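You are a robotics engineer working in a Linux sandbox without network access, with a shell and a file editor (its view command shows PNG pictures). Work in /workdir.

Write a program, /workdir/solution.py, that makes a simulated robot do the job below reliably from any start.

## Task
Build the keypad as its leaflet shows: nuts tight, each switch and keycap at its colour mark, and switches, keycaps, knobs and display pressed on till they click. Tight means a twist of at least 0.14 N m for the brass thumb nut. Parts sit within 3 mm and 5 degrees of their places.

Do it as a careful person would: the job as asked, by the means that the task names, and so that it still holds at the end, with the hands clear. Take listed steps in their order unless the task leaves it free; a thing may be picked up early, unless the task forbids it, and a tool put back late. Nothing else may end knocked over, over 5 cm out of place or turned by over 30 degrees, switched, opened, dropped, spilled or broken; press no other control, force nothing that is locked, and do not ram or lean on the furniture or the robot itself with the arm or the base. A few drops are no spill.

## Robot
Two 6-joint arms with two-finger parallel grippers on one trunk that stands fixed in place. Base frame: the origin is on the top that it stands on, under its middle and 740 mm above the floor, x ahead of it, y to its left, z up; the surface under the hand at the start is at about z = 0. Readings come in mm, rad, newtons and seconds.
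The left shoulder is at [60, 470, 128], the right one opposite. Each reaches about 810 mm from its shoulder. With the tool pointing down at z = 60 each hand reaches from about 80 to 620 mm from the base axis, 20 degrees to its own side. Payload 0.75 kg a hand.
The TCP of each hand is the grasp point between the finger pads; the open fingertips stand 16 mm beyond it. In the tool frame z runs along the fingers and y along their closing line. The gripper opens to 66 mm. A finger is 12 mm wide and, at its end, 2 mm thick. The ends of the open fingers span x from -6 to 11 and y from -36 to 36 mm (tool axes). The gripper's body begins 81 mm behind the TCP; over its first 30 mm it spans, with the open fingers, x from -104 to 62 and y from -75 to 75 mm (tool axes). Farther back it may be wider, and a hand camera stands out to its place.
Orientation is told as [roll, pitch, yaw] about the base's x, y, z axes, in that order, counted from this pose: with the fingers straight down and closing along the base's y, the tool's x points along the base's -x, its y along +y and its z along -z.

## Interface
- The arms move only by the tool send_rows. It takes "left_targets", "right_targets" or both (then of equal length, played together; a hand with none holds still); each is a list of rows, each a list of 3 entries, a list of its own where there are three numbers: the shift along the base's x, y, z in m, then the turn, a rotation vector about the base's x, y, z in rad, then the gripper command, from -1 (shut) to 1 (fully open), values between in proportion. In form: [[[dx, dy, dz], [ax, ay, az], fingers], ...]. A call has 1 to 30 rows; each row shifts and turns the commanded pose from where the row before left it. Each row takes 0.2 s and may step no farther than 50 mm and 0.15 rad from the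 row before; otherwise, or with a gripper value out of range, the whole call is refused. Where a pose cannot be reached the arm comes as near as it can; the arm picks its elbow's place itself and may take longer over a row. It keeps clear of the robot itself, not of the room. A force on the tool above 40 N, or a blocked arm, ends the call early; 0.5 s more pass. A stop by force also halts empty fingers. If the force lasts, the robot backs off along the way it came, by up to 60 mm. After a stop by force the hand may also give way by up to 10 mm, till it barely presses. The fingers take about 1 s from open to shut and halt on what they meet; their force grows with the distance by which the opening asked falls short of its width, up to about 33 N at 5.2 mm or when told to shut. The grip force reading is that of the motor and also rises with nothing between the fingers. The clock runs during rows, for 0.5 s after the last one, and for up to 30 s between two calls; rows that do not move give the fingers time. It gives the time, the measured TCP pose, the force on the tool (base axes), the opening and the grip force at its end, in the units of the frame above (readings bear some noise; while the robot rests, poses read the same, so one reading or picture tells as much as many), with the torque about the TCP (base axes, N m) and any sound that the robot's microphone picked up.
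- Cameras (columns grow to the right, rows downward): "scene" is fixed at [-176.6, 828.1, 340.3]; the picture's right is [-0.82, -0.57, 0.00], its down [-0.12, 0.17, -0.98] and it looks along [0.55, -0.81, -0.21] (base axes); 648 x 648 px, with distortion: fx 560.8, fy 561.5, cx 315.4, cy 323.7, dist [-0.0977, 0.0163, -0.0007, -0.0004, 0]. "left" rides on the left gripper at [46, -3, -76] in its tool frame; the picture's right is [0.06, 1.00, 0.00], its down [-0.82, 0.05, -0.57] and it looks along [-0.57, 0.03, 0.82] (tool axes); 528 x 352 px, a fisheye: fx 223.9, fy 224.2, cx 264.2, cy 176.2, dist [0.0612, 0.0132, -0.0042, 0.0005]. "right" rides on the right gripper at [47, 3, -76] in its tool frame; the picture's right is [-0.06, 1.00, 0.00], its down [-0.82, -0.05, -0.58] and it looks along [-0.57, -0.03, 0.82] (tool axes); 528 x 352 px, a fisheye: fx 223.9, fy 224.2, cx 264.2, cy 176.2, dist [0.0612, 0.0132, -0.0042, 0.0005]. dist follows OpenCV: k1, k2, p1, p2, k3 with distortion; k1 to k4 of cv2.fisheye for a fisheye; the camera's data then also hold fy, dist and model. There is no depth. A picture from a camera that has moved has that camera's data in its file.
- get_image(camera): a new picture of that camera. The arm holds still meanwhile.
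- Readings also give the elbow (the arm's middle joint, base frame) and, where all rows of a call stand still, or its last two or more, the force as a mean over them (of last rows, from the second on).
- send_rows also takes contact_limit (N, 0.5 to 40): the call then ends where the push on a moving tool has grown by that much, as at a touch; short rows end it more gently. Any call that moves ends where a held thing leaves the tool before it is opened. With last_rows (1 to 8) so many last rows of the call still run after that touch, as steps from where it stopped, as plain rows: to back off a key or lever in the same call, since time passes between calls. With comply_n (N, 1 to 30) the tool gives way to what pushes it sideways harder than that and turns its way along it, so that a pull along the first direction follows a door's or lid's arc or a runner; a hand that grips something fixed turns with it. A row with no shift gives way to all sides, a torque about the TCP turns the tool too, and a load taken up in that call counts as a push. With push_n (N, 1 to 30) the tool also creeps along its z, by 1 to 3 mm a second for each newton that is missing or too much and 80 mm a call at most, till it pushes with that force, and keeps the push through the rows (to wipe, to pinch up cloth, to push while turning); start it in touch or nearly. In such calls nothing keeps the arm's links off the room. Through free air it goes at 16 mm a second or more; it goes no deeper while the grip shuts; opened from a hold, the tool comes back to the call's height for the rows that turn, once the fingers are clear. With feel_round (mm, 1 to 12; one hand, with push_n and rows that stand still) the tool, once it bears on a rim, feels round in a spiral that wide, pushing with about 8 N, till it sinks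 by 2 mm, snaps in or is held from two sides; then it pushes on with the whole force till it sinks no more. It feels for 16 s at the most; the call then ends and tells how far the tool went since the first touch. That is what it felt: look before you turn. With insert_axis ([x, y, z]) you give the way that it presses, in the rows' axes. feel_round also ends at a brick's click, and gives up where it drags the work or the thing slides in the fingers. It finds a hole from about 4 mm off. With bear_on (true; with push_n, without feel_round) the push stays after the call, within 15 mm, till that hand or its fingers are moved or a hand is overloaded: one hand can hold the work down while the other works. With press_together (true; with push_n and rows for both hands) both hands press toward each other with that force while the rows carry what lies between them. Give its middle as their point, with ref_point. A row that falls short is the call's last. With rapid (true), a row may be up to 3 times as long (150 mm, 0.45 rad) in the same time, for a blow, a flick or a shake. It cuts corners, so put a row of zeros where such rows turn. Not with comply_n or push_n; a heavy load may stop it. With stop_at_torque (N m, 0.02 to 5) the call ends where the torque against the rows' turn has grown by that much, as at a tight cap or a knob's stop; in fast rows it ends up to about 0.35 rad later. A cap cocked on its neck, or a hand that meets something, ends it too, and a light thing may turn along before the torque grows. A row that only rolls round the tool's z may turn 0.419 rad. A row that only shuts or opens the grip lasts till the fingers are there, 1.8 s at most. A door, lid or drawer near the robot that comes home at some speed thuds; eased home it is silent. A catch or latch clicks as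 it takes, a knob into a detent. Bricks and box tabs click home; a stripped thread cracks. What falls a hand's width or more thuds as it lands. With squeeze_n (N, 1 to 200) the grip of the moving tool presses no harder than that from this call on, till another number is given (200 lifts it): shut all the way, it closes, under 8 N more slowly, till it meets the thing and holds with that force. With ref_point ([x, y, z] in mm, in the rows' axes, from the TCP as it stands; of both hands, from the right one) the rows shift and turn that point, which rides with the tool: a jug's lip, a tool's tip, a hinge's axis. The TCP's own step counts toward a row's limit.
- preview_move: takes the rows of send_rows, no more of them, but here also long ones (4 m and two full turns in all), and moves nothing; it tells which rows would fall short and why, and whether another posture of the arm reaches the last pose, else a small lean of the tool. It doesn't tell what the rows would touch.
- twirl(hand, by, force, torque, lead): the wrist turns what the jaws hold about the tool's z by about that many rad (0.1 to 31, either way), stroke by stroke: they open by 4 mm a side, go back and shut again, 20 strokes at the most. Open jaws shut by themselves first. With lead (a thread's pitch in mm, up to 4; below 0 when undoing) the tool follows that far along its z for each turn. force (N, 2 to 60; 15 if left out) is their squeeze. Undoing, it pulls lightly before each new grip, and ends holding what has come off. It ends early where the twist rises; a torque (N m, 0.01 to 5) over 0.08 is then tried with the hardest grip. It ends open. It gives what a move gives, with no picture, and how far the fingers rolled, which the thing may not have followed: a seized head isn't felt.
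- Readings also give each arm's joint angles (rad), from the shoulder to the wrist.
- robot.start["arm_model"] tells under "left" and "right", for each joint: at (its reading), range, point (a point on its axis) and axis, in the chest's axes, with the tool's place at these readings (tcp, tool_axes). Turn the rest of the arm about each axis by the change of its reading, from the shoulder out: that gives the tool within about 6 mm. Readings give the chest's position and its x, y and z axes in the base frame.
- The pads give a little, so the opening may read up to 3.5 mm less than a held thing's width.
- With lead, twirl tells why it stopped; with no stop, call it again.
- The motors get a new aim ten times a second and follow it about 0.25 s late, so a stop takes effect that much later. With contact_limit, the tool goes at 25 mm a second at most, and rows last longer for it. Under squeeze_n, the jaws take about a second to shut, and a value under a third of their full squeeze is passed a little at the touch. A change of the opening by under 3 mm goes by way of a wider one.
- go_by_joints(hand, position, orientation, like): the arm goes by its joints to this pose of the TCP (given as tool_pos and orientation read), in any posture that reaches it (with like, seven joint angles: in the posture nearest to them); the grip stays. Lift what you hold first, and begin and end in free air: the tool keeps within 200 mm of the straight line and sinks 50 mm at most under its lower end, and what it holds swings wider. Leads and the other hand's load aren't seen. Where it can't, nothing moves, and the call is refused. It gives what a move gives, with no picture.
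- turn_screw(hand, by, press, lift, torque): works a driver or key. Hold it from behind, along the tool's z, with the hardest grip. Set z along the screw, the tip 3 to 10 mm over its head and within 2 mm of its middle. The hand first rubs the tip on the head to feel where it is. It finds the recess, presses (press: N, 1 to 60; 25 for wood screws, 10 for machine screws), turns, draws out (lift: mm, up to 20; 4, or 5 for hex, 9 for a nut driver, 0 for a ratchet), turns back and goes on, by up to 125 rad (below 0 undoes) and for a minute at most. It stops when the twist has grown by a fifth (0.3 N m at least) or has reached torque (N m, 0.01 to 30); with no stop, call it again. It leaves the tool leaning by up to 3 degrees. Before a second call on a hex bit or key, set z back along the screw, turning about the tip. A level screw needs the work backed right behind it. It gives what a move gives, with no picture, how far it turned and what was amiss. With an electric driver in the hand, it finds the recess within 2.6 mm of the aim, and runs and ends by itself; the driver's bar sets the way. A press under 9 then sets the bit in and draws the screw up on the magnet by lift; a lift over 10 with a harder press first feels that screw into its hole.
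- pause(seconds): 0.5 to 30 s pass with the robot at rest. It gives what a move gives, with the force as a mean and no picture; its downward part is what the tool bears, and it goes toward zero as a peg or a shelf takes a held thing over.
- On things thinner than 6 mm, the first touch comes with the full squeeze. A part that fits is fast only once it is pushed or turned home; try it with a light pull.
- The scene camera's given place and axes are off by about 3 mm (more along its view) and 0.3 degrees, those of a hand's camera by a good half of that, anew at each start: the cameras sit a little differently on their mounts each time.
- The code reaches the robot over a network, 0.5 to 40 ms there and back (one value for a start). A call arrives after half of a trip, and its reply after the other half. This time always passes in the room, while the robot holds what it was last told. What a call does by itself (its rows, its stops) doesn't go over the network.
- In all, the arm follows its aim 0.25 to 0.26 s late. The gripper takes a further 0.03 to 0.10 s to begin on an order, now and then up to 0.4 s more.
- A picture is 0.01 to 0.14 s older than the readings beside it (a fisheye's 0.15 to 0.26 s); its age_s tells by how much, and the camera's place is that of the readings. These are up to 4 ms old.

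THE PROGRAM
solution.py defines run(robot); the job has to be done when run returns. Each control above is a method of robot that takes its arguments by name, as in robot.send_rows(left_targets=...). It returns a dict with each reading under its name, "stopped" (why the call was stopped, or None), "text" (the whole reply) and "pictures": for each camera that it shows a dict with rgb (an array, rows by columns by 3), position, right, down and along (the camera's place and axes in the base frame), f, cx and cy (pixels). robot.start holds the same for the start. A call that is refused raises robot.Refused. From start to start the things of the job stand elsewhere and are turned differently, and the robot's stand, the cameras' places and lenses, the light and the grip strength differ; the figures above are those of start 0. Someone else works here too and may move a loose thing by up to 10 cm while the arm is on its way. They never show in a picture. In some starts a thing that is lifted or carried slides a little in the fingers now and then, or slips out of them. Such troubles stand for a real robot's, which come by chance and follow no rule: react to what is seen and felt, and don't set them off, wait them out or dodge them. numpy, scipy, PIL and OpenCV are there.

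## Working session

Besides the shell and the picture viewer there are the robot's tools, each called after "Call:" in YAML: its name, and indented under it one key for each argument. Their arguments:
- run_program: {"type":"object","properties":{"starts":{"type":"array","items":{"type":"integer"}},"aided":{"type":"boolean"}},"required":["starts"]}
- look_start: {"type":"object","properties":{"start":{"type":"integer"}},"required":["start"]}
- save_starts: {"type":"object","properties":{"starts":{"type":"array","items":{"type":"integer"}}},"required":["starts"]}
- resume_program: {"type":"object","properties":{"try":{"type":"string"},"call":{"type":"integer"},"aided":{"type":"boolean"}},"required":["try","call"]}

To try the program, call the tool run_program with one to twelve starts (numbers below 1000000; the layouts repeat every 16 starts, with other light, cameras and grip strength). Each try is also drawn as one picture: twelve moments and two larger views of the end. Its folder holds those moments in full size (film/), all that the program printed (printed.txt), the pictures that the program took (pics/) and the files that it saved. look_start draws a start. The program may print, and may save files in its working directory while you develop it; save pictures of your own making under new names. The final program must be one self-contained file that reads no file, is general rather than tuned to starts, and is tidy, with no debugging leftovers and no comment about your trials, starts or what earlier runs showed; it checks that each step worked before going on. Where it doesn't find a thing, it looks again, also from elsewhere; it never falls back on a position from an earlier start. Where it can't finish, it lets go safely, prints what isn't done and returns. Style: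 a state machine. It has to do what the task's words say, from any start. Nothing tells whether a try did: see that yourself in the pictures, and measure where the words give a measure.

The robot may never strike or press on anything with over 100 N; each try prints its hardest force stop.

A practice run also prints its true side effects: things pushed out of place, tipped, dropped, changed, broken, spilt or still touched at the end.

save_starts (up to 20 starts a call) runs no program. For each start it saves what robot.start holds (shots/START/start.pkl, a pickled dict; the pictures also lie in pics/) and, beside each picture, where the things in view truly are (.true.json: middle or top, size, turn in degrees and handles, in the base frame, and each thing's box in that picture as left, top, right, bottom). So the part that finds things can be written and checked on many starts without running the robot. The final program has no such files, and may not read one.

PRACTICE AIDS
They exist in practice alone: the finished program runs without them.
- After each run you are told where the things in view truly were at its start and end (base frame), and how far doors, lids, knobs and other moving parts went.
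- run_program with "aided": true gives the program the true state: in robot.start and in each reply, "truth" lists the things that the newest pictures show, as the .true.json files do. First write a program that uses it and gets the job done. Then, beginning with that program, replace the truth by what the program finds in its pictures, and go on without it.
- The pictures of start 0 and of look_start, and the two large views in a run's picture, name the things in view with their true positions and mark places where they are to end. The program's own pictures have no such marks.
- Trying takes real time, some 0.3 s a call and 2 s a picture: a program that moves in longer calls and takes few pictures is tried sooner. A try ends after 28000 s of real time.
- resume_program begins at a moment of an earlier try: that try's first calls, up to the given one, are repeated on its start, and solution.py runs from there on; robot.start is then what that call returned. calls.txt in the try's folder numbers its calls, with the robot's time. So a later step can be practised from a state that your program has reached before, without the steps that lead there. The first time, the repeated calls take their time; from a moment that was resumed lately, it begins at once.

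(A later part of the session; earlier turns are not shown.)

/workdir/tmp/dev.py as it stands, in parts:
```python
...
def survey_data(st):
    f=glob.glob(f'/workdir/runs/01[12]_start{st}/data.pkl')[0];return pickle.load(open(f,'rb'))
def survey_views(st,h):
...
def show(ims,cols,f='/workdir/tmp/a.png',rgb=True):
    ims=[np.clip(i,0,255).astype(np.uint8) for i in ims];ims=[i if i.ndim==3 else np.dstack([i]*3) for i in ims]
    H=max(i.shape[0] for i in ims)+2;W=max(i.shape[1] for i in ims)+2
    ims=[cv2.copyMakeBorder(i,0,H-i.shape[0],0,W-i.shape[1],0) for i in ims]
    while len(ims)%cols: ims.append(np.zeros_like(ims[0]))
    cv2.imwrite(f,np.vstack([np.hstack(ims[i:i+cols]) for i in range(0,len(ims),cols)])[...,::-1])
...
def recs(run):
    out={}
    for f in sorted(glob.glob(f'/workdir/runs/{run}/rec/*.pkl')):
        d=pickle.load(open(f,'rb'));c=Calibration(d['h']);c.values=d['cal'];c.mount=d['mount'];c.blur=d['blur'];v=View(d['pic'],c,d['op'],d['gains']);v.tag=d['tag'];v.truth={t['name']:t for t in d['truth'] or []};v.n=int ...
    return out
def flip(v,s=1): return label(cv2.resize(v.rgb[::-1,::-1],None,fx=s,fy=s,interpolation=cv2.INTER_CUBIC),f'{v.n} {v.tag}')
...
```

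View /workdir/tmp/lay_a.png

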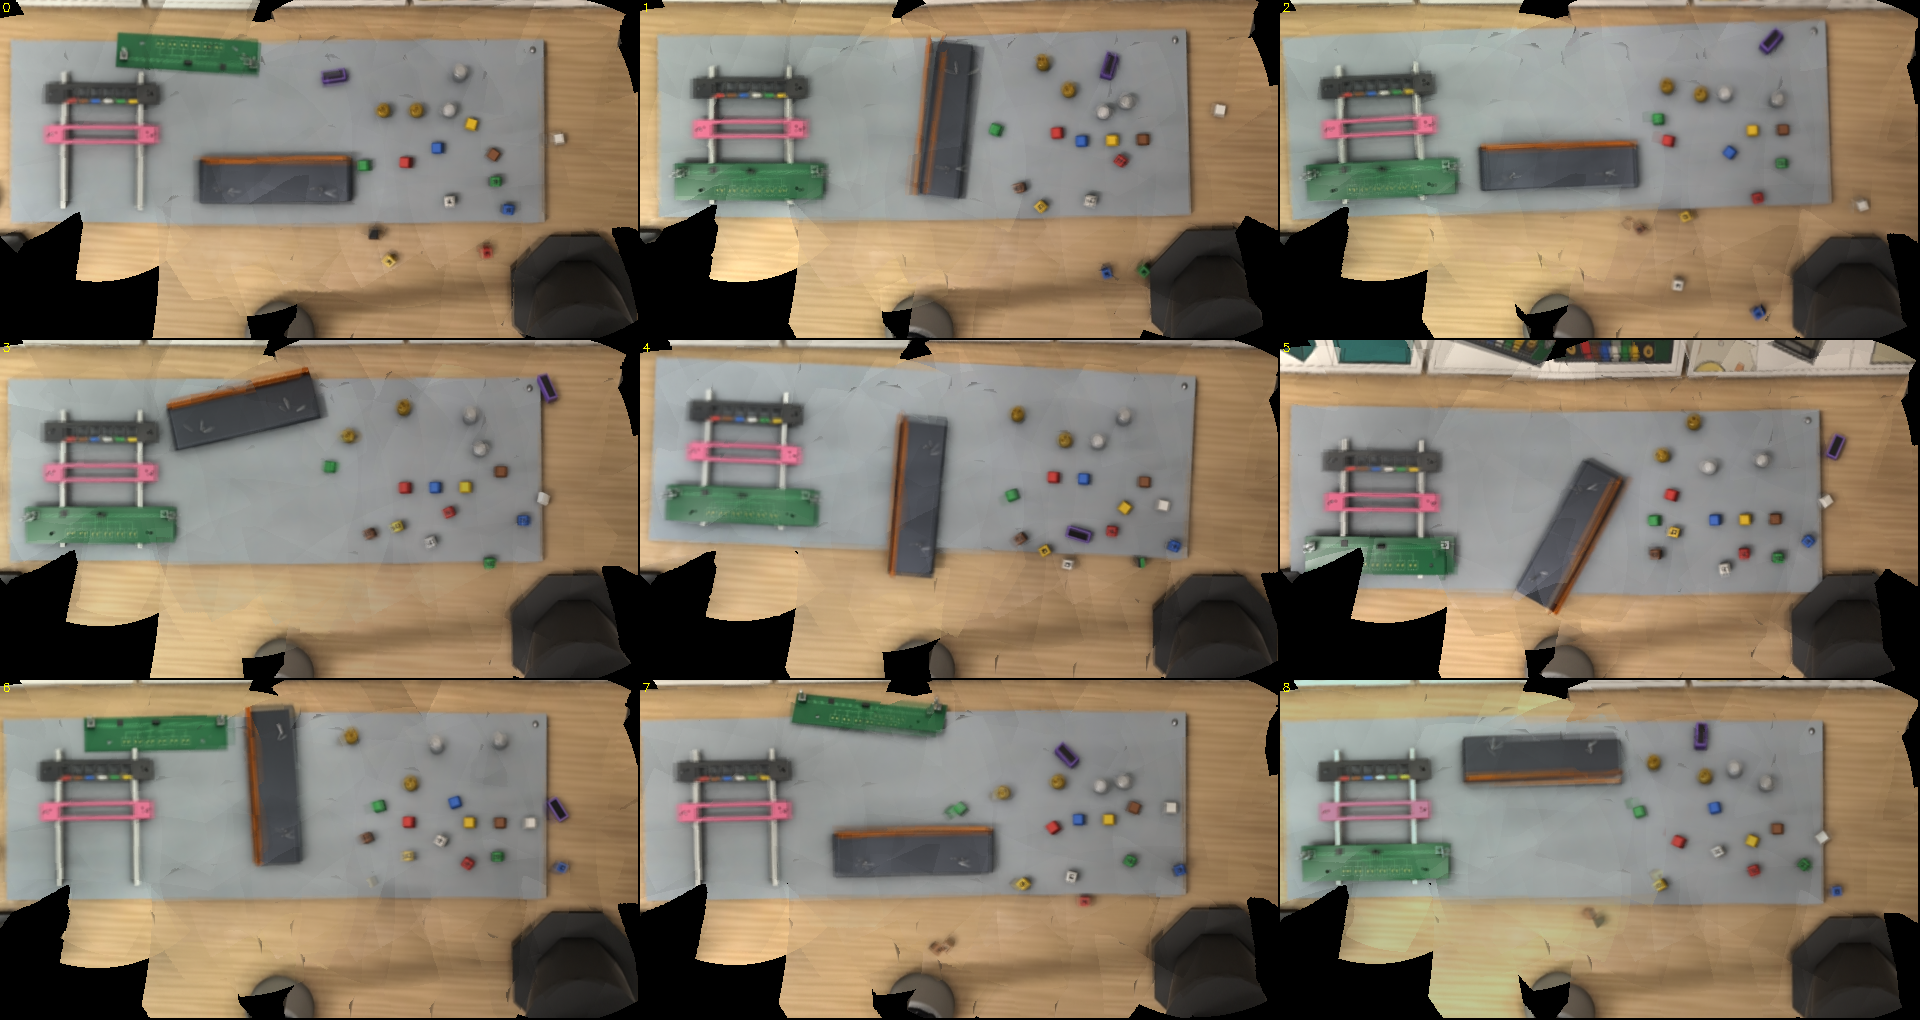

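View /workdir/tmp/lay_b.png

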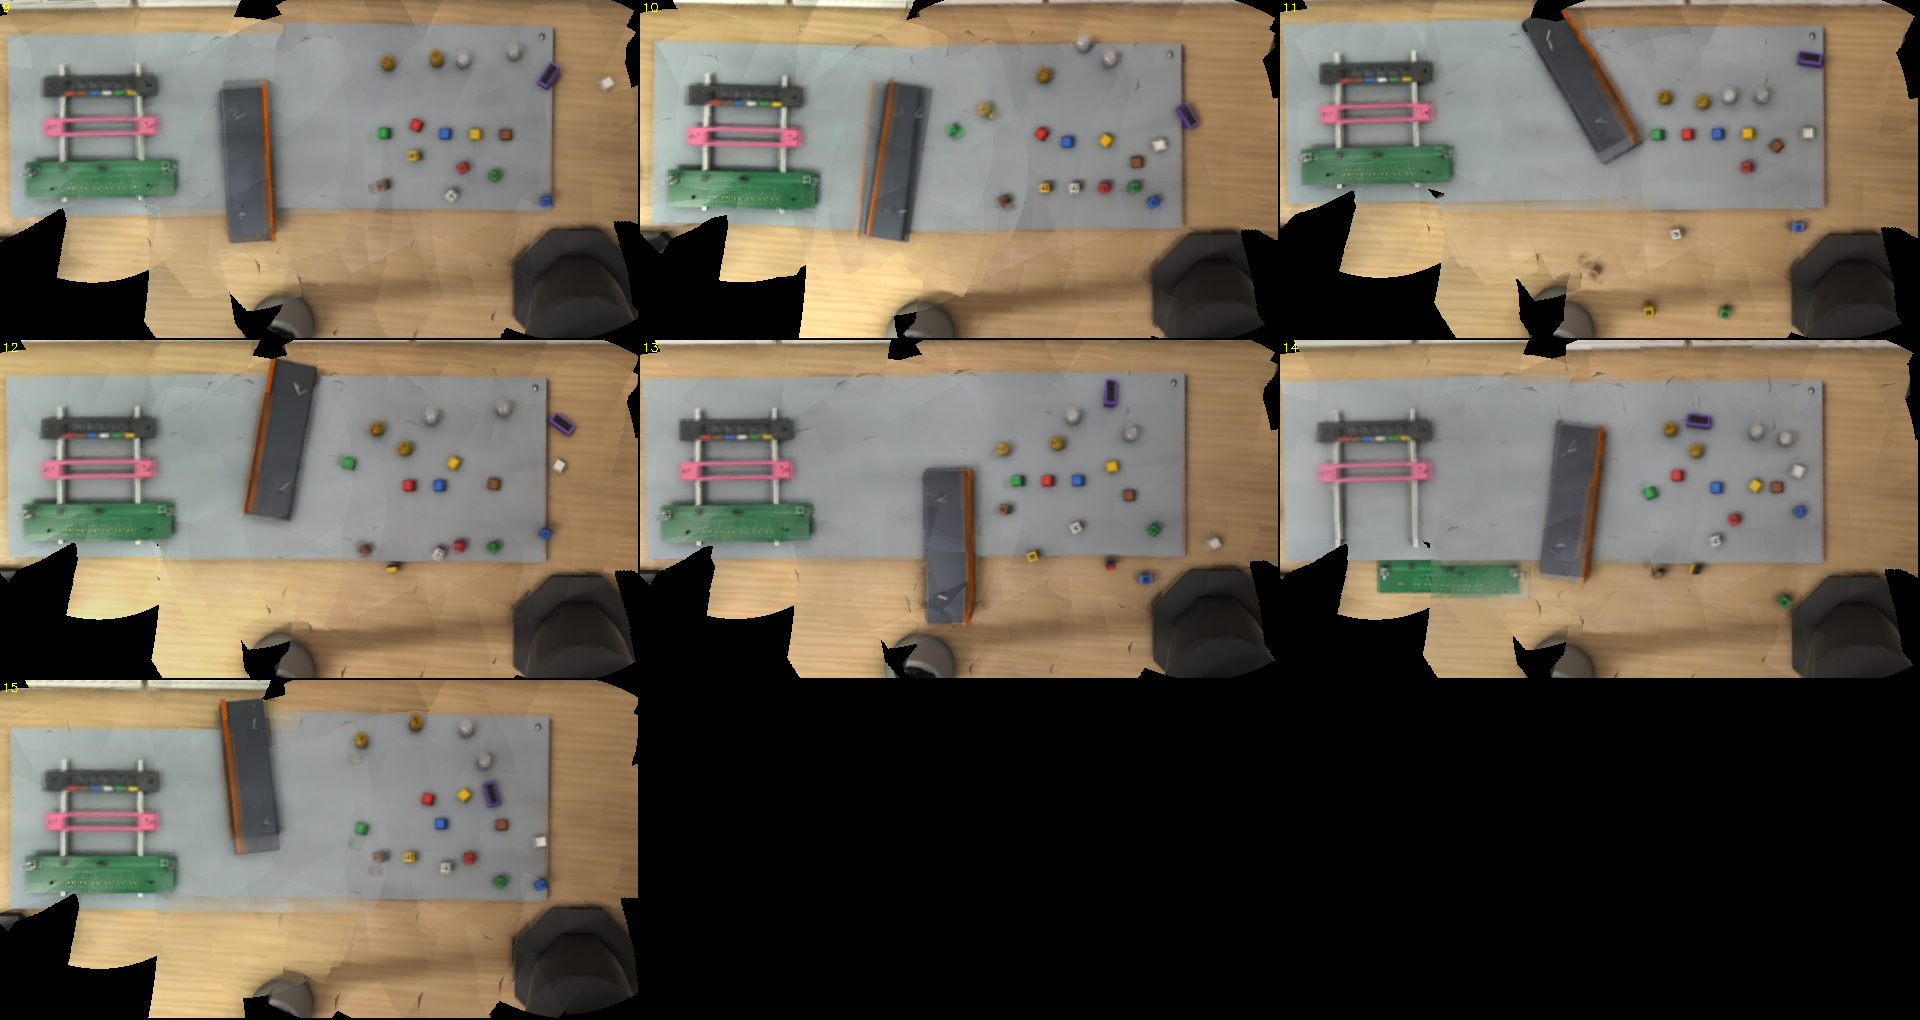

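```bash
cd /workdir; grep -h -i "reach" runs/025_start*/log.txt | cut -c1-260 | head -5; echo; grep -A1 -E "tq|end" runs/024_start2/log.txt | grep -v '^--' | cut -c1-170 | head -44; echo; python3 - <<'E'
exec(open('/workdir/tmp/dev.py').read())
for st in range(16):
    s=survey_data(st)['start'];print(st,s['left_tool_pos'],s['right_tool_pos'],[ (t['name'][:12],t['tilt']) for t in survey_views(st,'right')[3].values() if t['tilt']>3])
E
```

```text
  #111 send_rows  | right hand out of reach, approached as far as the arm can: row 9 (row 9: the arm would meet the robot's body; short by 11.0 mm and 0.105 rad)
  #113 send_rows  | right hand out of reach, approached as far as the arm can: row 4 (row 4: the arm would meet the robot's body; short by 16.0 mm and 0.14 rad)
  #113 send_rows  | right hand out of reach, approached as far as the arm can: row 20 (row 20: the arm would meet the robot's body; short by 15.0 mm and 0.105 rad)
  #115 send_rows  | right hand out of reach, approached as far as the arm can: row 1 (row 1: the arm would meet the robot's body; short by 17.0 mm and 0.0 rad)
  #116 send_rows  | right hand out of reach, approached as far as the arm can: row 1 (row 1: the arm would meet the robot's body; short by 13.0 mm and 0.122 rad)

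  #136 send_rows {'stop_at_torque': 0.1} | stopped in row 7 (right hand): the held thing left the tool; the commanded pose is now the measured one
   end 8 #136 j6 -0.44 at [-6.8  2.1 -6.3] Fz 0.6 T -0.05 op 0.0 row 7 (right hand): the held thing left
     case [297.0, -15.0] -32.0 nut -3.0 26.0
  #148 send_rows {'stop_at_torque': 0.1} | stopped in row 7 (right hand): the torque grew by the amount asked; the commanded pose is now the measured one
   tq -0.10 #148 j6 -1.28 at [ 5.4 -0.4 -6.8] Fz -1.3 T 0.23 op 18.4 row 7 (right hand): the torque grew by 
     case [297.0, -15.0] -32.0 nut -2.0 26.0
  #158 send_rows {'stop_at_torque': 0.15} | stopped in row 10 (right hand): the torque grew by the amount asked; the commanded pose is now the measured one
   tq 0.15 #158 j6 -0.61 at [ 2.6 -1.1 -6. ] Fz 0.5 T -0.19 op 18.5 row 10 (right hand): the torque grew by
     case [296.0, -15.0] -32.0 nut -4.0 26.0
  #170 send_rows {'stop_at_torque': 0.2} | stopped in row 12 (right hand): the torque grew by the amount asked; the commanded pose is now the measured one
   tq 0.20 #170 j6 -0.50 at [ 3.1 -2.4 -7. ] Fz 0.6 T -0.11 op 18.3 row 12 (right hand): the torque grew by
     case [296.0, -15.0] -32.0 nut -10.0 26.0
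   tq 0.25 #182 j6 -0.47 at [ 3.2 -2.3 -7.2] Fz 2.3 T 0.25 op 18.3 
     case [296.0, -15.0] -32.0 nut -14.0 25.0
  #194 send_rows {'stop_at_torque': 0.15} | stopped in row 3 (right hand): the torque grew by the amount asked; the commanded pose is now the measured one
   tq -0.15 #194 j6 -1.11 at [ 3.1 -0.3 -6.9] Fz -1.6 T 0.19 op 18.2 row 3 (right hand): the torque grew by 
     case [296.0, -15.0] -32.0 nut -14.0 26.0
   tq 0.30 #204 j6 -0.46 at [ 2.2 -1.1 -7.7] Fz 4.1 T 0.18 op 18.6 
     case [296.0, -15.0] -32.0 nut -30.0 26.0
   tq 0.40 #215 j6 -0.46 at [ 2.5 -1.8 -5.5] Fz 0.2 T 0.15 op 18.7 
     case [296.0, -16.0] -32.0 nut -30.0 26.0
   tq 0.60 #227 j6 -0.46 at [-0.5  2.1 -4.7] Fz 10.2 T 0.2 op 18.5 
     case [296.0, -16.0] -32.0 nut -30.0 26.0
  #240 send_rows {'stop_at_torque': 0.2} | stopped in row 10 (right hand): the torque grew by the amount asked; the commanded pose is now the measured one
   tq -0.20 #240 j6 -1.49 at [ 5.2  0.4 -7.3] Fz -1.3 T 0.17 op 18.3 row 10 (right hand): the torque grew by
     case [296.0, -16.0] -32.0 nut -29.0 26.0
   tq -0.30 #252 j6 -1.63 at [ 3.7  0.5 -7.5] Fz 4.4 T -0.14 op 18.0 
     case [296.0, -16.0] -32.0 nut -22.0 26.0
  #321 send_rows {'stop_at_torque': 0.1} | stopped in row 9 (right hand): the torque grew by the amount asked; the commanded pose is now the measured one
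   end 8 #321 j6 1.05 at [-1.1 -2.5 -6.3] Fz 0.4 T -0.03 op 18.4 row 9 (right hand): the torque grew by 
     case [295.0, -16.0] -33.0 nut -5.0 26.0
   tq -0.10 #333 j6 -1.64 at [ 0.2 -0.6 -6.6] Fz 2.7 T -0.04 op 18.3 
     case [295.0, -16.0] -33.0 nut 28.0 26.0
   tq 0.15 #346 j6 -0.47 at [-0.9  0.7 -6. ] Fz 2.1 T 0.11 op 18.0 
     case [294.0, -17.0] -33.0 nut 4.0 26.0
   tq 0.20 #359 j6 -0.47 at [-0.9 -0.2 -6.8] Fz 4.8 T 0.18 op 18.1 
     case [294.0, -17.0] -33.0 nut -28.0 26.0
  #370 send_rows {'stop_at_torque': 0.25} | stopped in row 3 (right hand): the torque grew by the amount asked; the commanded pose is now the measured one
   tq 0.25 #370 j6 -1.02 at [-0.9  0.2 -6.7] Fz 0.8 T -0.06 op 18.2 row 3 (right hand): the torque grew by 
     case [294.0, -17.0] -33.0 nut -29.0 26.0
  #381 send_rows {'stop_at_torque': 0.15} | stopped in row 3 (right hand): the torque grew by the amount asked; the commanded pose is now the measured one
   tq -0.15 #381 j6 -1.14 at [-0.7  0.1 -4.8] Fz 0.9 T 0.17 op 17.8 row 3 (right hand): the torque grew by 
     case [294.0, -17.0] -33.0 nut -29.0 26.0
   tq 0.30 #392 j6 -0.48 at [ 1.2 -3.7 -4.7] Fz 5.4 T 0.27 op 18.0 

0 [394.7, 471.5, 212.3] [327.3, -299.5, 220.0] [('brown key sw', 144)]
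1 [394.5, 469.5, 201.9] [311.9, -443.3, 311.8] []
2 [395.8, 468.3, 253.4] [336.2, -469.8, 261.1] []
3 [287.5, 16.7, 217.9] [294.9, -332.9, 328.5] [('white keycap', 40)]
4 [394.7, 471.0, 202.1] [314.0, -331.3, 316.3] [('green key sw', 96)]
5 [395.4, 471.3, 246.1] [343.2, -492.9, 253.8] [('white keycap', 23)]
6 [287.5, -1.8, 217.8] [305.9, -380.2, 243.9] []
7 [287.3, 2.1, 216.4] [295.8, -296.1, 332.7] [('keypad circu', 11)]
8 [287.7, 10.6, 217.6] [263.3, -326.4, 344.0] [('brown key sw', 144)]
9 [396.4, 469.3, 296.4] [334.3, -411.5, 302.9] []
10 [395.4, 472.0, 250.7] [322.0, -451.0, 257.3] []
11 [394.6, 468.6, 237.7] [281.2, -416.2, 245.1] []
12 [394.4, 471.0, 201.9] [288.6, -346.4, 306.3] [('yellow key s', 75)]
13 [395.3, 468.9, 242.0] [347.7, -374.8, 248.4] [('red key swit', 96)]
14 [396.3, 468.7, 295.0] [291.5, -372.4, 301.8] [('brown key sw', 96), ('yellow key s', 132)]
15 [288.0, -5.0, 218.1] [287.9, -303.7, 300.3] []
```

```bash
cd /workdir; awk '/look \(.switch., .red/{p=1} p' runs/018_start2/log.txt | cut -c1-200 | head -32; awk '/look \(.cap., .red/{p=1} p' runs/018_start2/log.txt | cut -c1-200 | head -34
```

```text
look ('switch', 'red', 0) [ 223.84 -313.16    8.  ] [  0.     0.   103.63]
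pre [ 224.12 -312.81    6.67] [  0.     0.   103.25]
#152 shut t=322.2 true [ 226.16 -313.34   29.19] aim-read [  0.87  -0.75  -4.88 -11.58  -7.69   3.6 ] F [-0.3 -0.1  0.7] op 14.5 33.2 
held [-1.09  0.53 -0.1 ] [ 3.    0.59 -0.41] in tool [ 2.32 -0.1  22.63] [-177.17   -0.57   90.55]
case [292.19 -25.22  11.81] [  0.24  -0.08 -24.49] 0.896551724137931
#157 hover t=332.1 true [241.05 -18.69  54.14] aim-read [ -1.56   0.17  -2.6   24.74 -12.35   2.41] F [-0.4  0.   0.5] op 14.5 33.3 
case [292.19 -25.15  11.74] [  0.27  -0.02 -24.75] 0.8707865168539326 part [ 0.61 -0.02  3.43] [ 0.09 -0.01  0.45]
  #159 send_rows {} | right joints allow a turn about the tool's z of: [4.538, -1.396]
#159 down t=333.6 true [241.16 -17.79  50.03] aim-read [ -1.66  -0.73  -2.5   25.13 -11.43   2.42] F [0.9 0.1 1.8] op 14.5 33.3 
   at [-0.44 -0.53 -0.94] [0.12 0.07 0.47]
  #160 send_rows {} | right joints allow a turn about the tool's z of: [4.538, -1.396]
#160 down t=334.9 true [240.27 -17.5   45.43] aim-read [ -0.76  -1.03  -1.9   27.37 -11.25   0.35] F [-0.1  0.2  1.5] op 14.5 32.8 
   at [-0.26 -1.44 -5.54] [ 0.18 -0.04  0.59]
  #161 send_rows {} | right joints allow a turn about the tool's z of: [4.538, -1.396]
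#161 down t=336.2 true [240.37 -17.2   45.02] aim-read [ -0.86  -1.33  -5.5   25.53 -10.48   0.44] F [-0.8 -0.7 10.3] op 14.5 33.5 
   at [-0.62 -1.48 -5.95] [0.18 0.07 0.59]
  #162 send_rows {} | right joints allow a turn about the tool's z of: [4.538, -1.396]
#162 down t=337.6 true [240.47 -17.    45.01] aim-read [-0.96 -1.53 -9.5  23.68 -9.71  0.53] F [-0.8 -4.2 13.3] op 14.5 33.1 
   at [-0.89 -1.47 -5.96] [0.18 0.18 0.58]
  #163 send_rows {} | right joints allow a turn about the tool's z of: [4.538, -1.396]
#163 down t=338.9 true [240.07 -16.91  44.79] aim-read [ -0.56  -1.63 -13.3   20.92  -8.56   1.66] F [-1.8 -6.  17.1] op 14.5 32.9 
   at [-0.88 -1.87 -6.17] [0.18 0.36 0.51]
  #164 send_rows {} | right joints allow a turn about the tool's z of: [4.538, -1.396]
#164 down t=340.2 true [240.06 -16.91  44.68] aim-read [ -0.56  -1.63 -17.2   15.93  -7.54   0.88] F [-2.9 -7.7 19.9] op 14.5 33.1 
   at [-0.99 -1.91 -6.29] [0.11 0.64 0.56]
  #165 send_rows {} | right joints allow a turn about the tool's z of: [4.538, -1.396]
#165 down t=341.6 true [239.97 -16.91  44.57] aim-read [ -0.46  -1.63 -21.1   14.47  -5.85   0.98] F [-3.9 -9.7 24.2] op 14.5 32.9 
   at [-0.99 -1.97 -6.4 ] [0.17 0.76 0.55]
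  #166 send_rows {} | right joints allow a turn about the tool's z of: [4.538, -1.396]
#166 down t=342.9 true [239.87 -16.91  44.35] aim-read [ -0.36  -1.63 -24.9    9.86  -3.92   1.2 ] F [ -4.9 -10.1  28.7] op 14.5 32.4 
   at [-1.06 -2.07 -6.62] [0.16 1.05 0.54]
  #167 send_rows {} | right joints allow a turn about the tool's z of: [4.538, -1.396]
look ('cap', 'red', 0) [ 314.33 -170.04    8.  ] [   0.      0.   -100.73]
pre [ 314.26 -169.99    8.81] [   0.      0.   -100.75]
#208 shut t=407.0 true [ 314.81 -167.23   27.24] aim-read [ -2.36  -1.3   -8.09  -0.22 -33.97  -1.22] F [ 0.5 -0.9  1.2] op 16.5 33.2 
held [-1.58  0.32 -1.7 ] [-0.2   0.59 -0.77] in tool [ 1.14 -0.32 20.14] [179.86  -0.86   0.68]
case [292.49 -25.17  12.54] [  0.44  -0.11 -24.56] 0.7798165137614679
#214 hover t=417.6 true [241.63 -19.21  61.1 ] aim-read [ -3.12  -2.05  -6.33  33.84 -20.95   2.43] F [1.1 0.6 1.1] op 16.5 32.5 
case [292.27 -25.05  12.11] [  0.51  -0.22 -24.81] 0.8 part [ 1.11 -0.36  2.51] [-0.1   0.    0.16]
#219 hover2 t=427.4 true [241.42 -19.01  60.78] aim-read [ -3.75  -1.93  -6.29  29.04 -19.35  -2.9 ] F [ 1.2 -0.2  1.6] op 16.5 32.1 
  #220 send_rows {} | right joints allow a turn about the tool's z of: [4.538, -1.396] hardest press of base, trunk or arm so far: 41 N stops so far: 2, the hardest at 44 N
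#220 down t=428.8 true [241.12 -19.62  57.68] aim-read [ -3.45  -1.33  -7.19  29.04 -19.35  -2.9 ] F [0.5 0.6 1.8] op 16.5 32.8 
   at [ 0.5  -0.66 -0.82] [0.2  0.1  0.26]
  #221 send_rows {} | right joints allow a turn about the tool's z of: [4.538, -1.396] heard: snap hardest press of base, trunk or arm so far: 41 N stops so far: 2, the hardest at 44 N
#221 down t=430.1 true [241.03 -18.72  55.65] aim-read [ -3.35  -2.23  -9.19  24.44 -17.39  -3.01] F [0.6 0.5 7.7] op 16.5 32.5 
   at [ 0.03  0.19 -2.85] [0.48 0.11 0.26]
  #222 send_rows {} | right joints allow a turn about the tool's z of: [4.538, -1.396] hardest press of base, trunk or arm so far: 41 N stops so far: 2, the hardest at 44 N
#222 down t=431.5 true [241.53 -17.52  55.51] aim-read [ -3.85  -3.43 -13.09  17.08 -14.25  -2.17] F [ 0.7  1.3 10.9] op 16.5 33.2 
   at [-0.02  1.65 -3.  ] [0.94 0.12 0.21]
  #223 send_rows {} | right joints allow a turn about the tool's z of: [4.538, -1.396] heard: snap hardest press of base, trunk or arm so far: 41 N stops so far: 2, the hardest at 44 N
#223 down t=432.8 true [239.36 -17.34  52.72] aim-read [ -1.65  -3.63 -14.29  18.95 -15.    -6.13] F [-0.6 -1.1 14. ] op 16.5 33.0 
   at [-2.09  0.85 -5.78] [0.83 0.12 0.44]
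  #224 send_rows {} | right joints allow a turn about the tool's z of: [4.538, -1.396] hardest press of base, trunk or arm so far: 41 N stops so far: 2, the hardest at 44 N
#224 down t=434.1 true [239.36 -17.24  52.71] aim-read [ -1.65  -3.73 -18.29  18.03 -14.61  -6.15] F [-2.2 -4.2 16.4] op 16.5 32.8 
   at [-2.13  0.96 -5.78] [0.88 0.12 0.44]
  #225 send_rows {} | right joints allow a turn about the tool's z of: [4.538, -1.396] hardest press of base, trunk or arm so far: 41 N stops so far: 2, the hardest at 44 N
#225 down t=435.5 true [239.36 -17.24  52.6 ] aim-read [ -1.65  -3.73 -22.19  14.35 -13.04  -6.23] F [-2.4 -5.5 20.5] op 16.5 33.0 
   at [-2.13  1.04 -5.9 ] [1.11 0.12 0.44]
  #226 send_rows {} | right joints allow a turn about the tool's z of: [4.538, -1.396] heard: pop hardest press of base, trunk or arm so far: 41 N stops so far: 2, the hardest at 44 N
#226 down t=436.8 true [239.66 -16.44  51.97] aim-read [ -1.95  -4.53 -25.59   9.75 -11.08  -6.33] F [-3.6 -6.4 23.8] op 16.5 33.5 
   at [-2.2   1.99 -6.53] [1.4  0.13 0.44]
  #227 send_rows {} | right joints allow a turn about the tool's z of: [4.538, -1.396] hardest press of base, trunk or arm so far: 41 N stops so far: 2, the hardest at 44 N
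#227 down t=438.1 true [239.56 -16.24  51.46] aim-read [ -1.85  -4.73 -29.09   7.91 -10.29  -6.37] F [-5.4 -9.1 27.1] op 16.5 33.2 
   at [-2.37  2.16 -7.03] [1.52 0.13 0.45]
  #228 send_rows {} | right joints allow a turn about the tool's z of: [4.538, -1.396] hardest press of base, trunk or arm so far: 41 N stops so far: 2, the hardest at 44 N
#228 down t=439.5 true [239.57 -16.15  47.23] aim-read [ -1.85  -4.83 -28.89   3.71  -7.41  -6.47] F [-3.7 -8.  24.9] op 16.4 32.9 
```

```bash
cd /workdir; sed 's/right joints allow a turn about the tool.s z of: \[[^]]*\]//; s/hardest press.*//' runs/018_start2/log.txt | awk '/^#167/{p=1} p' | grep -v 'send_rows {} | *$' | cut -c1-250 | awk '/look \(.cap., .red/{s=1} /^#228/{s=0} !s' | head -70
```

```text
#167 down t=344.2 true [239.87 -16.71  44.24] aim-read [ -0.36  -1.83 -28.8    8.02  -3.14   1.29] F [ -5.9 -13.9  34.9] op 14.4 33.0 
   at [-1.28 -2.15 -6.73] [0.16 1.16 0.53]
  #168 send_rows {} |  stops so far: 1, the hardest at 44 N stopped in row 3 (right hand): the force on the tool passed its limit at 44 N (the readings are from after the stop); the commanded pose is now the measured one
#168 down t=345.4 true [240.16 -16.81  44.73] aim-read [ 0.  0.  0. -0.  0.  0.] F [-0.3 -0.9  3.3] op 14.5 33.2 stopped in row 3 (right hand): the force on the tool passed its limit at 44 N (the readings are from after the stop); the commanded pose 
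   at [-1.36 -1.87 -6.23] [0.1  1.27 0.41]
  truth [('keypad ca', [296.0, -25.0, 20.0], -24.0, 1, [7.0, 33.0]), ('red key s', [248.0, -19.0, 30.0], -114.0, 4, [22.0, 39.0]), ('red keyca', [320.0, -170.0, 13.0], -101.0, 0, [8.0, 18.0])]
  #170 send_rows {} |  stops so far: 1, the hardest at 44 N
  #171 send_rows {} |  stops so far: 1, the hardest at 44 N
  truth [('keypad ca', [297.0, -25.0, 20.0], -24.0, 0, [8.0, 32.0]), ('red key s', [248.0, -19.0, 31.0], -114.0, 0, [23.0, 38.0]), ('red keyca', [320.0, -170.0, 13.0], -101.0, 0, [8.0, 18.0])]
  #173 send_rows {} |  the right upper arm leant on something, up to 42 N 
Traceback (most recent call last):
  File "solution.py", line 23, in run
    held=pick(R,part,np.array(t['centre'][:2])-(4,1),t['foot_top_z'][0],t['yaw'],tip,w)
  File "<string>", line 59, in pick
  File "/workdir/src/m_arm.py", line 139, in arrive
    self.land(goal, over=over, pace=pace, attempts=1)
    ~~~~~~~~~^^^^^^^^^^^^^^^^^^^^^^^^^^^^^^^^^^^^^^^^
  File "/workdir/src/m_arm.py", line 129, in land
    self.move(way + [above] + line(above, raised(aim, 12), 7) + line(raised(aim, 12), aim, 4) + [aim])
    ~~~~~~~~~^^^^^^^^^^^^^^^^^^^^^^^^^^^^^^^^^^^^^^^^^^^^^^^^^^^^^^^^^^^^^^^^^^^^^^^^^^^^^^^^^^^^^^^^^
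  File "/workdir/src/m_arm.py", line 80, in move
    raise Trouble(f"the {self.side} arm was stopped on its way: {stopped}")
<run_path>.Trouble: the right arm was stopped on its way: stopped in row 13 (right hand): the arm was blocked (upper arm on something outside); the commanded pose is now the measured one

look ('switch', 'green', 0) [ 278.79 -352.15    8.  ] [  0.     0.   -88.31]
pre [ 278.69 -351.71    8.03] [  0.     0.   -88.31]
#184 shut t=371.4 true [ 280.47 -352.94   29.91] aim-read [ 3.24 -2.88 -3.82 14.98 11.57  0.77] F [-0.3 -0.6  0.4] op 14.3 33.4 
held [ 1.33 -0.47 -1.07] [-1.78 -0.55 -0.72] in tool [ 2.18 -0.03 22.95] [178.3    0.49 -89.38]
case [292.14 -25.2    9.97] [  0.3   -0.01 -24.48] 0.8657407407407407
#191 hover t=384.4 true [312.84 -51.48  52.62] aim-read [ 0.51 -2.56 -1.33 28.44  7.75 -0.27] F [0.5 0.6 1.4] op 14.3 32.7 
case [292.33 -24.86  10.28] [  0.34   0.02 -24.2 ] 0.8080808080808081 part [ 0.44 -0.2   2.8 ] [ 0.13 -0.01 -0.42]
#193 down t=385.8 true [312.94 -50.78  48.8 ] aim-read [ 0.41 -3.26 -1.53 26.6   8.54 -0.33] F [-0.2  0.5  0.9] op 14.3 33.4 
   at [-0.26 -0.56 -0.99] [ 0.22  0.15 -0.42]
#194 down t=387.2 true [312.95 -50.59  45.99] aim-read [ 0.41 -3.46 -2.73 25.55 11.17 -0.36] F [0.6 0.6 3.8] op 14.3 33.3 
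   at [-0.47 -0.59 -3.81] [ 0.33  0.27 -0.41]
  #195 send_rows {'push_n': 15, 'feel_round': 3} |  the right tool went since the first touch: [0.4, 0.4, -1.0] heard: snap 
#195 pushed t=389.1 true [313.31 -50.56  44.57] aim-read [ 0.  0.  0. -0. -0. -0.] F [-0.5  0.4  4.7] op 14.3 33.0 stopped in row 8 (right hand): it sank and bears again, or is held from two sides; the commanded pose is now the measured one
   at [-0.74 -0.49 -5.21] [-0.2   0.54 -0.47]
  truth [('keypad ca', [297.0, -25.0, 20.0], -24.0, 1, [7.0, 33.0]), ('green key', [317.0, -50.0, 29.0], -114.0, 1, [21.0, 37.0])]
  truth [('keypad ca', [297.0, -25.0, 20.0], -24.0, 0, [8.0, 32.0]), ('green key', [317.0, -51.0, 29.0], -114.0, 0, [22.0, 37.0])]
#228 down t=439.5 true [239.57 -16.15  47.23] aim-read [ -1.85  -4.83 -28.89   3.71  -7.41  -6.47] F [-3.7 -8.  24.9] op 16.4 32.9 
   at [ -2.4    2.31 -11.26] [1.8  0.08 0.45]
#229 down t=440.8 true [239.77 -15.95  44.53] aim-read [ -2.05  -5.03 -30.19   3.71  -7.41  -6.47] F [-3.6 -9.  26. ] op 16.5 33.0 
   at [ -2.31   2.55 -13.97] [1.8  0.08 0.45]
  truth [('keypad ca', [297.0, -25.0, 20.0], -24.0, 2, [6.0, 34.0]), ('red key s', [248.0, -17.0, 28.0], -114.0, 2, [21.0, 36.0]), ('red keyca', [247.0, -18.0, 37.0], -24.0, 3, [32.0, 42.0])]
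  truth [('keypad ca', [297.0, -24.0, 20.0], -24.0, 0, [8.0, 32.0]), ('red key s', [247.0, -20.0, 32.0], -115.0, 8, [24.0, 40.0]), ('red keyca', [247.0, -21.0, 41.0], -24.0, 8, [35.0, 47.0])]
look ('cap', 'blue', 0) [ 295.97 -268.69    8.  ] [  0.     0.   -38.46]
pre [ 296.27 -268.1     6.42] [  0.     0.   -38.67]
#240 shut t=455.9 true [ 300.47 -266.29   25.72] aim-read [ -1.71   3.31  20.11  -9.63 -17.28   1.4 ] F [2.2 0.1 6.8] op 16.6 32.3 
held [ 2.3   0.78 -0.32] [ 0.3  -0.31 -0.51] in tool [ 3.28 -0.17 19.62] [-179.73    0.37  -89.33]
case [292.37 -24.36  11.89] [  0.51  -0.15 -24.59] 0.7272727272727273
#246 hover t=466.8 true [274.54 -33.18  60.13] aim-read [ -1.35   3.47  24.19  30.39 -13.74   4.23] F [1.4 0.1 1. ] op 16.5 33.4 
case [292.39 -24.14  11.61] [  0.55  -0.11 -24.65] 0.7322175732217573 part [-0.37 -1.01  2.6 ] [-0.01  0.22  0.11]
#252 hover2 t=478.6 true [273.84 -33.59  58.71] aim-read [ -1.21   4.22  25.24  28.95 -14.87   0.94] F [0.8 1.1 0.8] op 16.5 33.3 
#253 down t=479.9 true [273.64 -33.4   56.09] aim-read [ -1.01   4.02  23.84  25.25 -13.33   2.9 ] F [-0.2  0.2  1.9] op 16.5 32.9 
   at [-0.59  0.19 -1.54] [-0.02 -0.37  0.05]
#254 down t=481.2 true [273.65 -33.1   52.88] aim-read [ -1.01   3.72  23.04  25.25 -13.33   2.9 ] F [0.7 0.3 0.3] op 16.5 33.5 
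   at [-0.35  0.32 -4.75] [-0.02 -0.37  0.05]
  #255 send_rows {'push_n': 15} |  
#255 pushed t=487.8 true [273.75 -32.41  44.43] aim-read [-1.11  3.02 31.44 18.68 -8.34  0.83] F [-2.3 -5.7 16.5] op 16.5 32.5 
   at [  0.4    0.49 -13.2 ] [-0.12 -0.82  0.17]
  truth [('keypad ca', [297.0, -24.0, 20.0], -24.0, 1, [7.0, 33.0]), ('blue key ', [41.0, -315.0, 7.0], -144.0, 0, [0.0, 15.0]), ('blue keyc', [284.0, -35.0, 31.0], 66.0, 1, [26.0, 36.0])]
  truth [('keypad ca', [297.0, -24.0, 20.0], -24.0, 0, [8.0, 32.0]), ('blue key ', [41.0, -315.0, 7.0], -144.0, 0, [0.0, 15.0]), ('blue keyc', [284.0, -35.0, 31.0], 66.0, 0, [27.0, 36.0])]
Traceback (most recent call last):
  File "solution.py", line 21, in run
    robot.verbose=False;part=(kind,c,0);t=[t for k,t in T.items() if c in k and kind in k][0]
                                          ~~~~~~~~~~~~~~~~~~~~~~~~~~~~~~~~~~~~~~~~~~~~~~~~^^^
IndexError: list index out of range
```

```bash
cd /workdir
python3 - <<'E'
exec(open('/workdir/tmp/dev.py').read())
s=survey_data(0)['start'];m=s['arm_model']['right'];print(str(m)[:1500])
E
grep -il preview runs/*/solution.py; grep -h preview runs/*/calls.txt | head -3; python3 - <<'E'
exec(open('/workdir/tmp/dev.py').read())
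V=recs('025_start21');v=[v for v in V.values() if v.tag=='survey']
show([flip(v[i]) for i in (0,8,9,10,14,15)],3)
E
```

```text
{'at': [0.56845, -0.12706, 0.0, 1.74219, 0.0, 1.54566, 0.57317], 'range': [[-3.05433, 3.05433], [-1.81514, 1.22173], [0.0, 0.0], [0.03491, 3.10669], [-3.05433, 3.05433], [-1.8326, 2.19911], [-3.05433, 3.05433]], 'point': [[60.0, -470.0, -48.0], [60.0, -470.0, 0.0], [60.0, -470.0, 0.0], [77.8, -458.7, 305.2], [246.1, -351.1, 296.3], [330.3, -297.3, 291.8], [328.6, -298.4, 187.1]], 'axis': [[0.0, 0.0, 1.0], [-0.5384, 0.8427, 0.0], [0.0, 0.0, 0.0], [-0.5384, 0.8427, 0.0], [0.8419, 0.5378, -0.0444], [-0.5384, 0.8427, -0.0001], [-0.0162, -0.0105, -0.9998]], 'slides': [False, False, False, False, False, False, False], 'tcp': [327.2, -299.4, 92.1], 'tool_axes': [[-0.9999, 0.0056, 0.0154], [0.0055, 0.9999, -0.0106], [-0.0154, -0.0105, -0.9998]]}
runs/020_start5/solution.py
1 1.3 s preview_move
```

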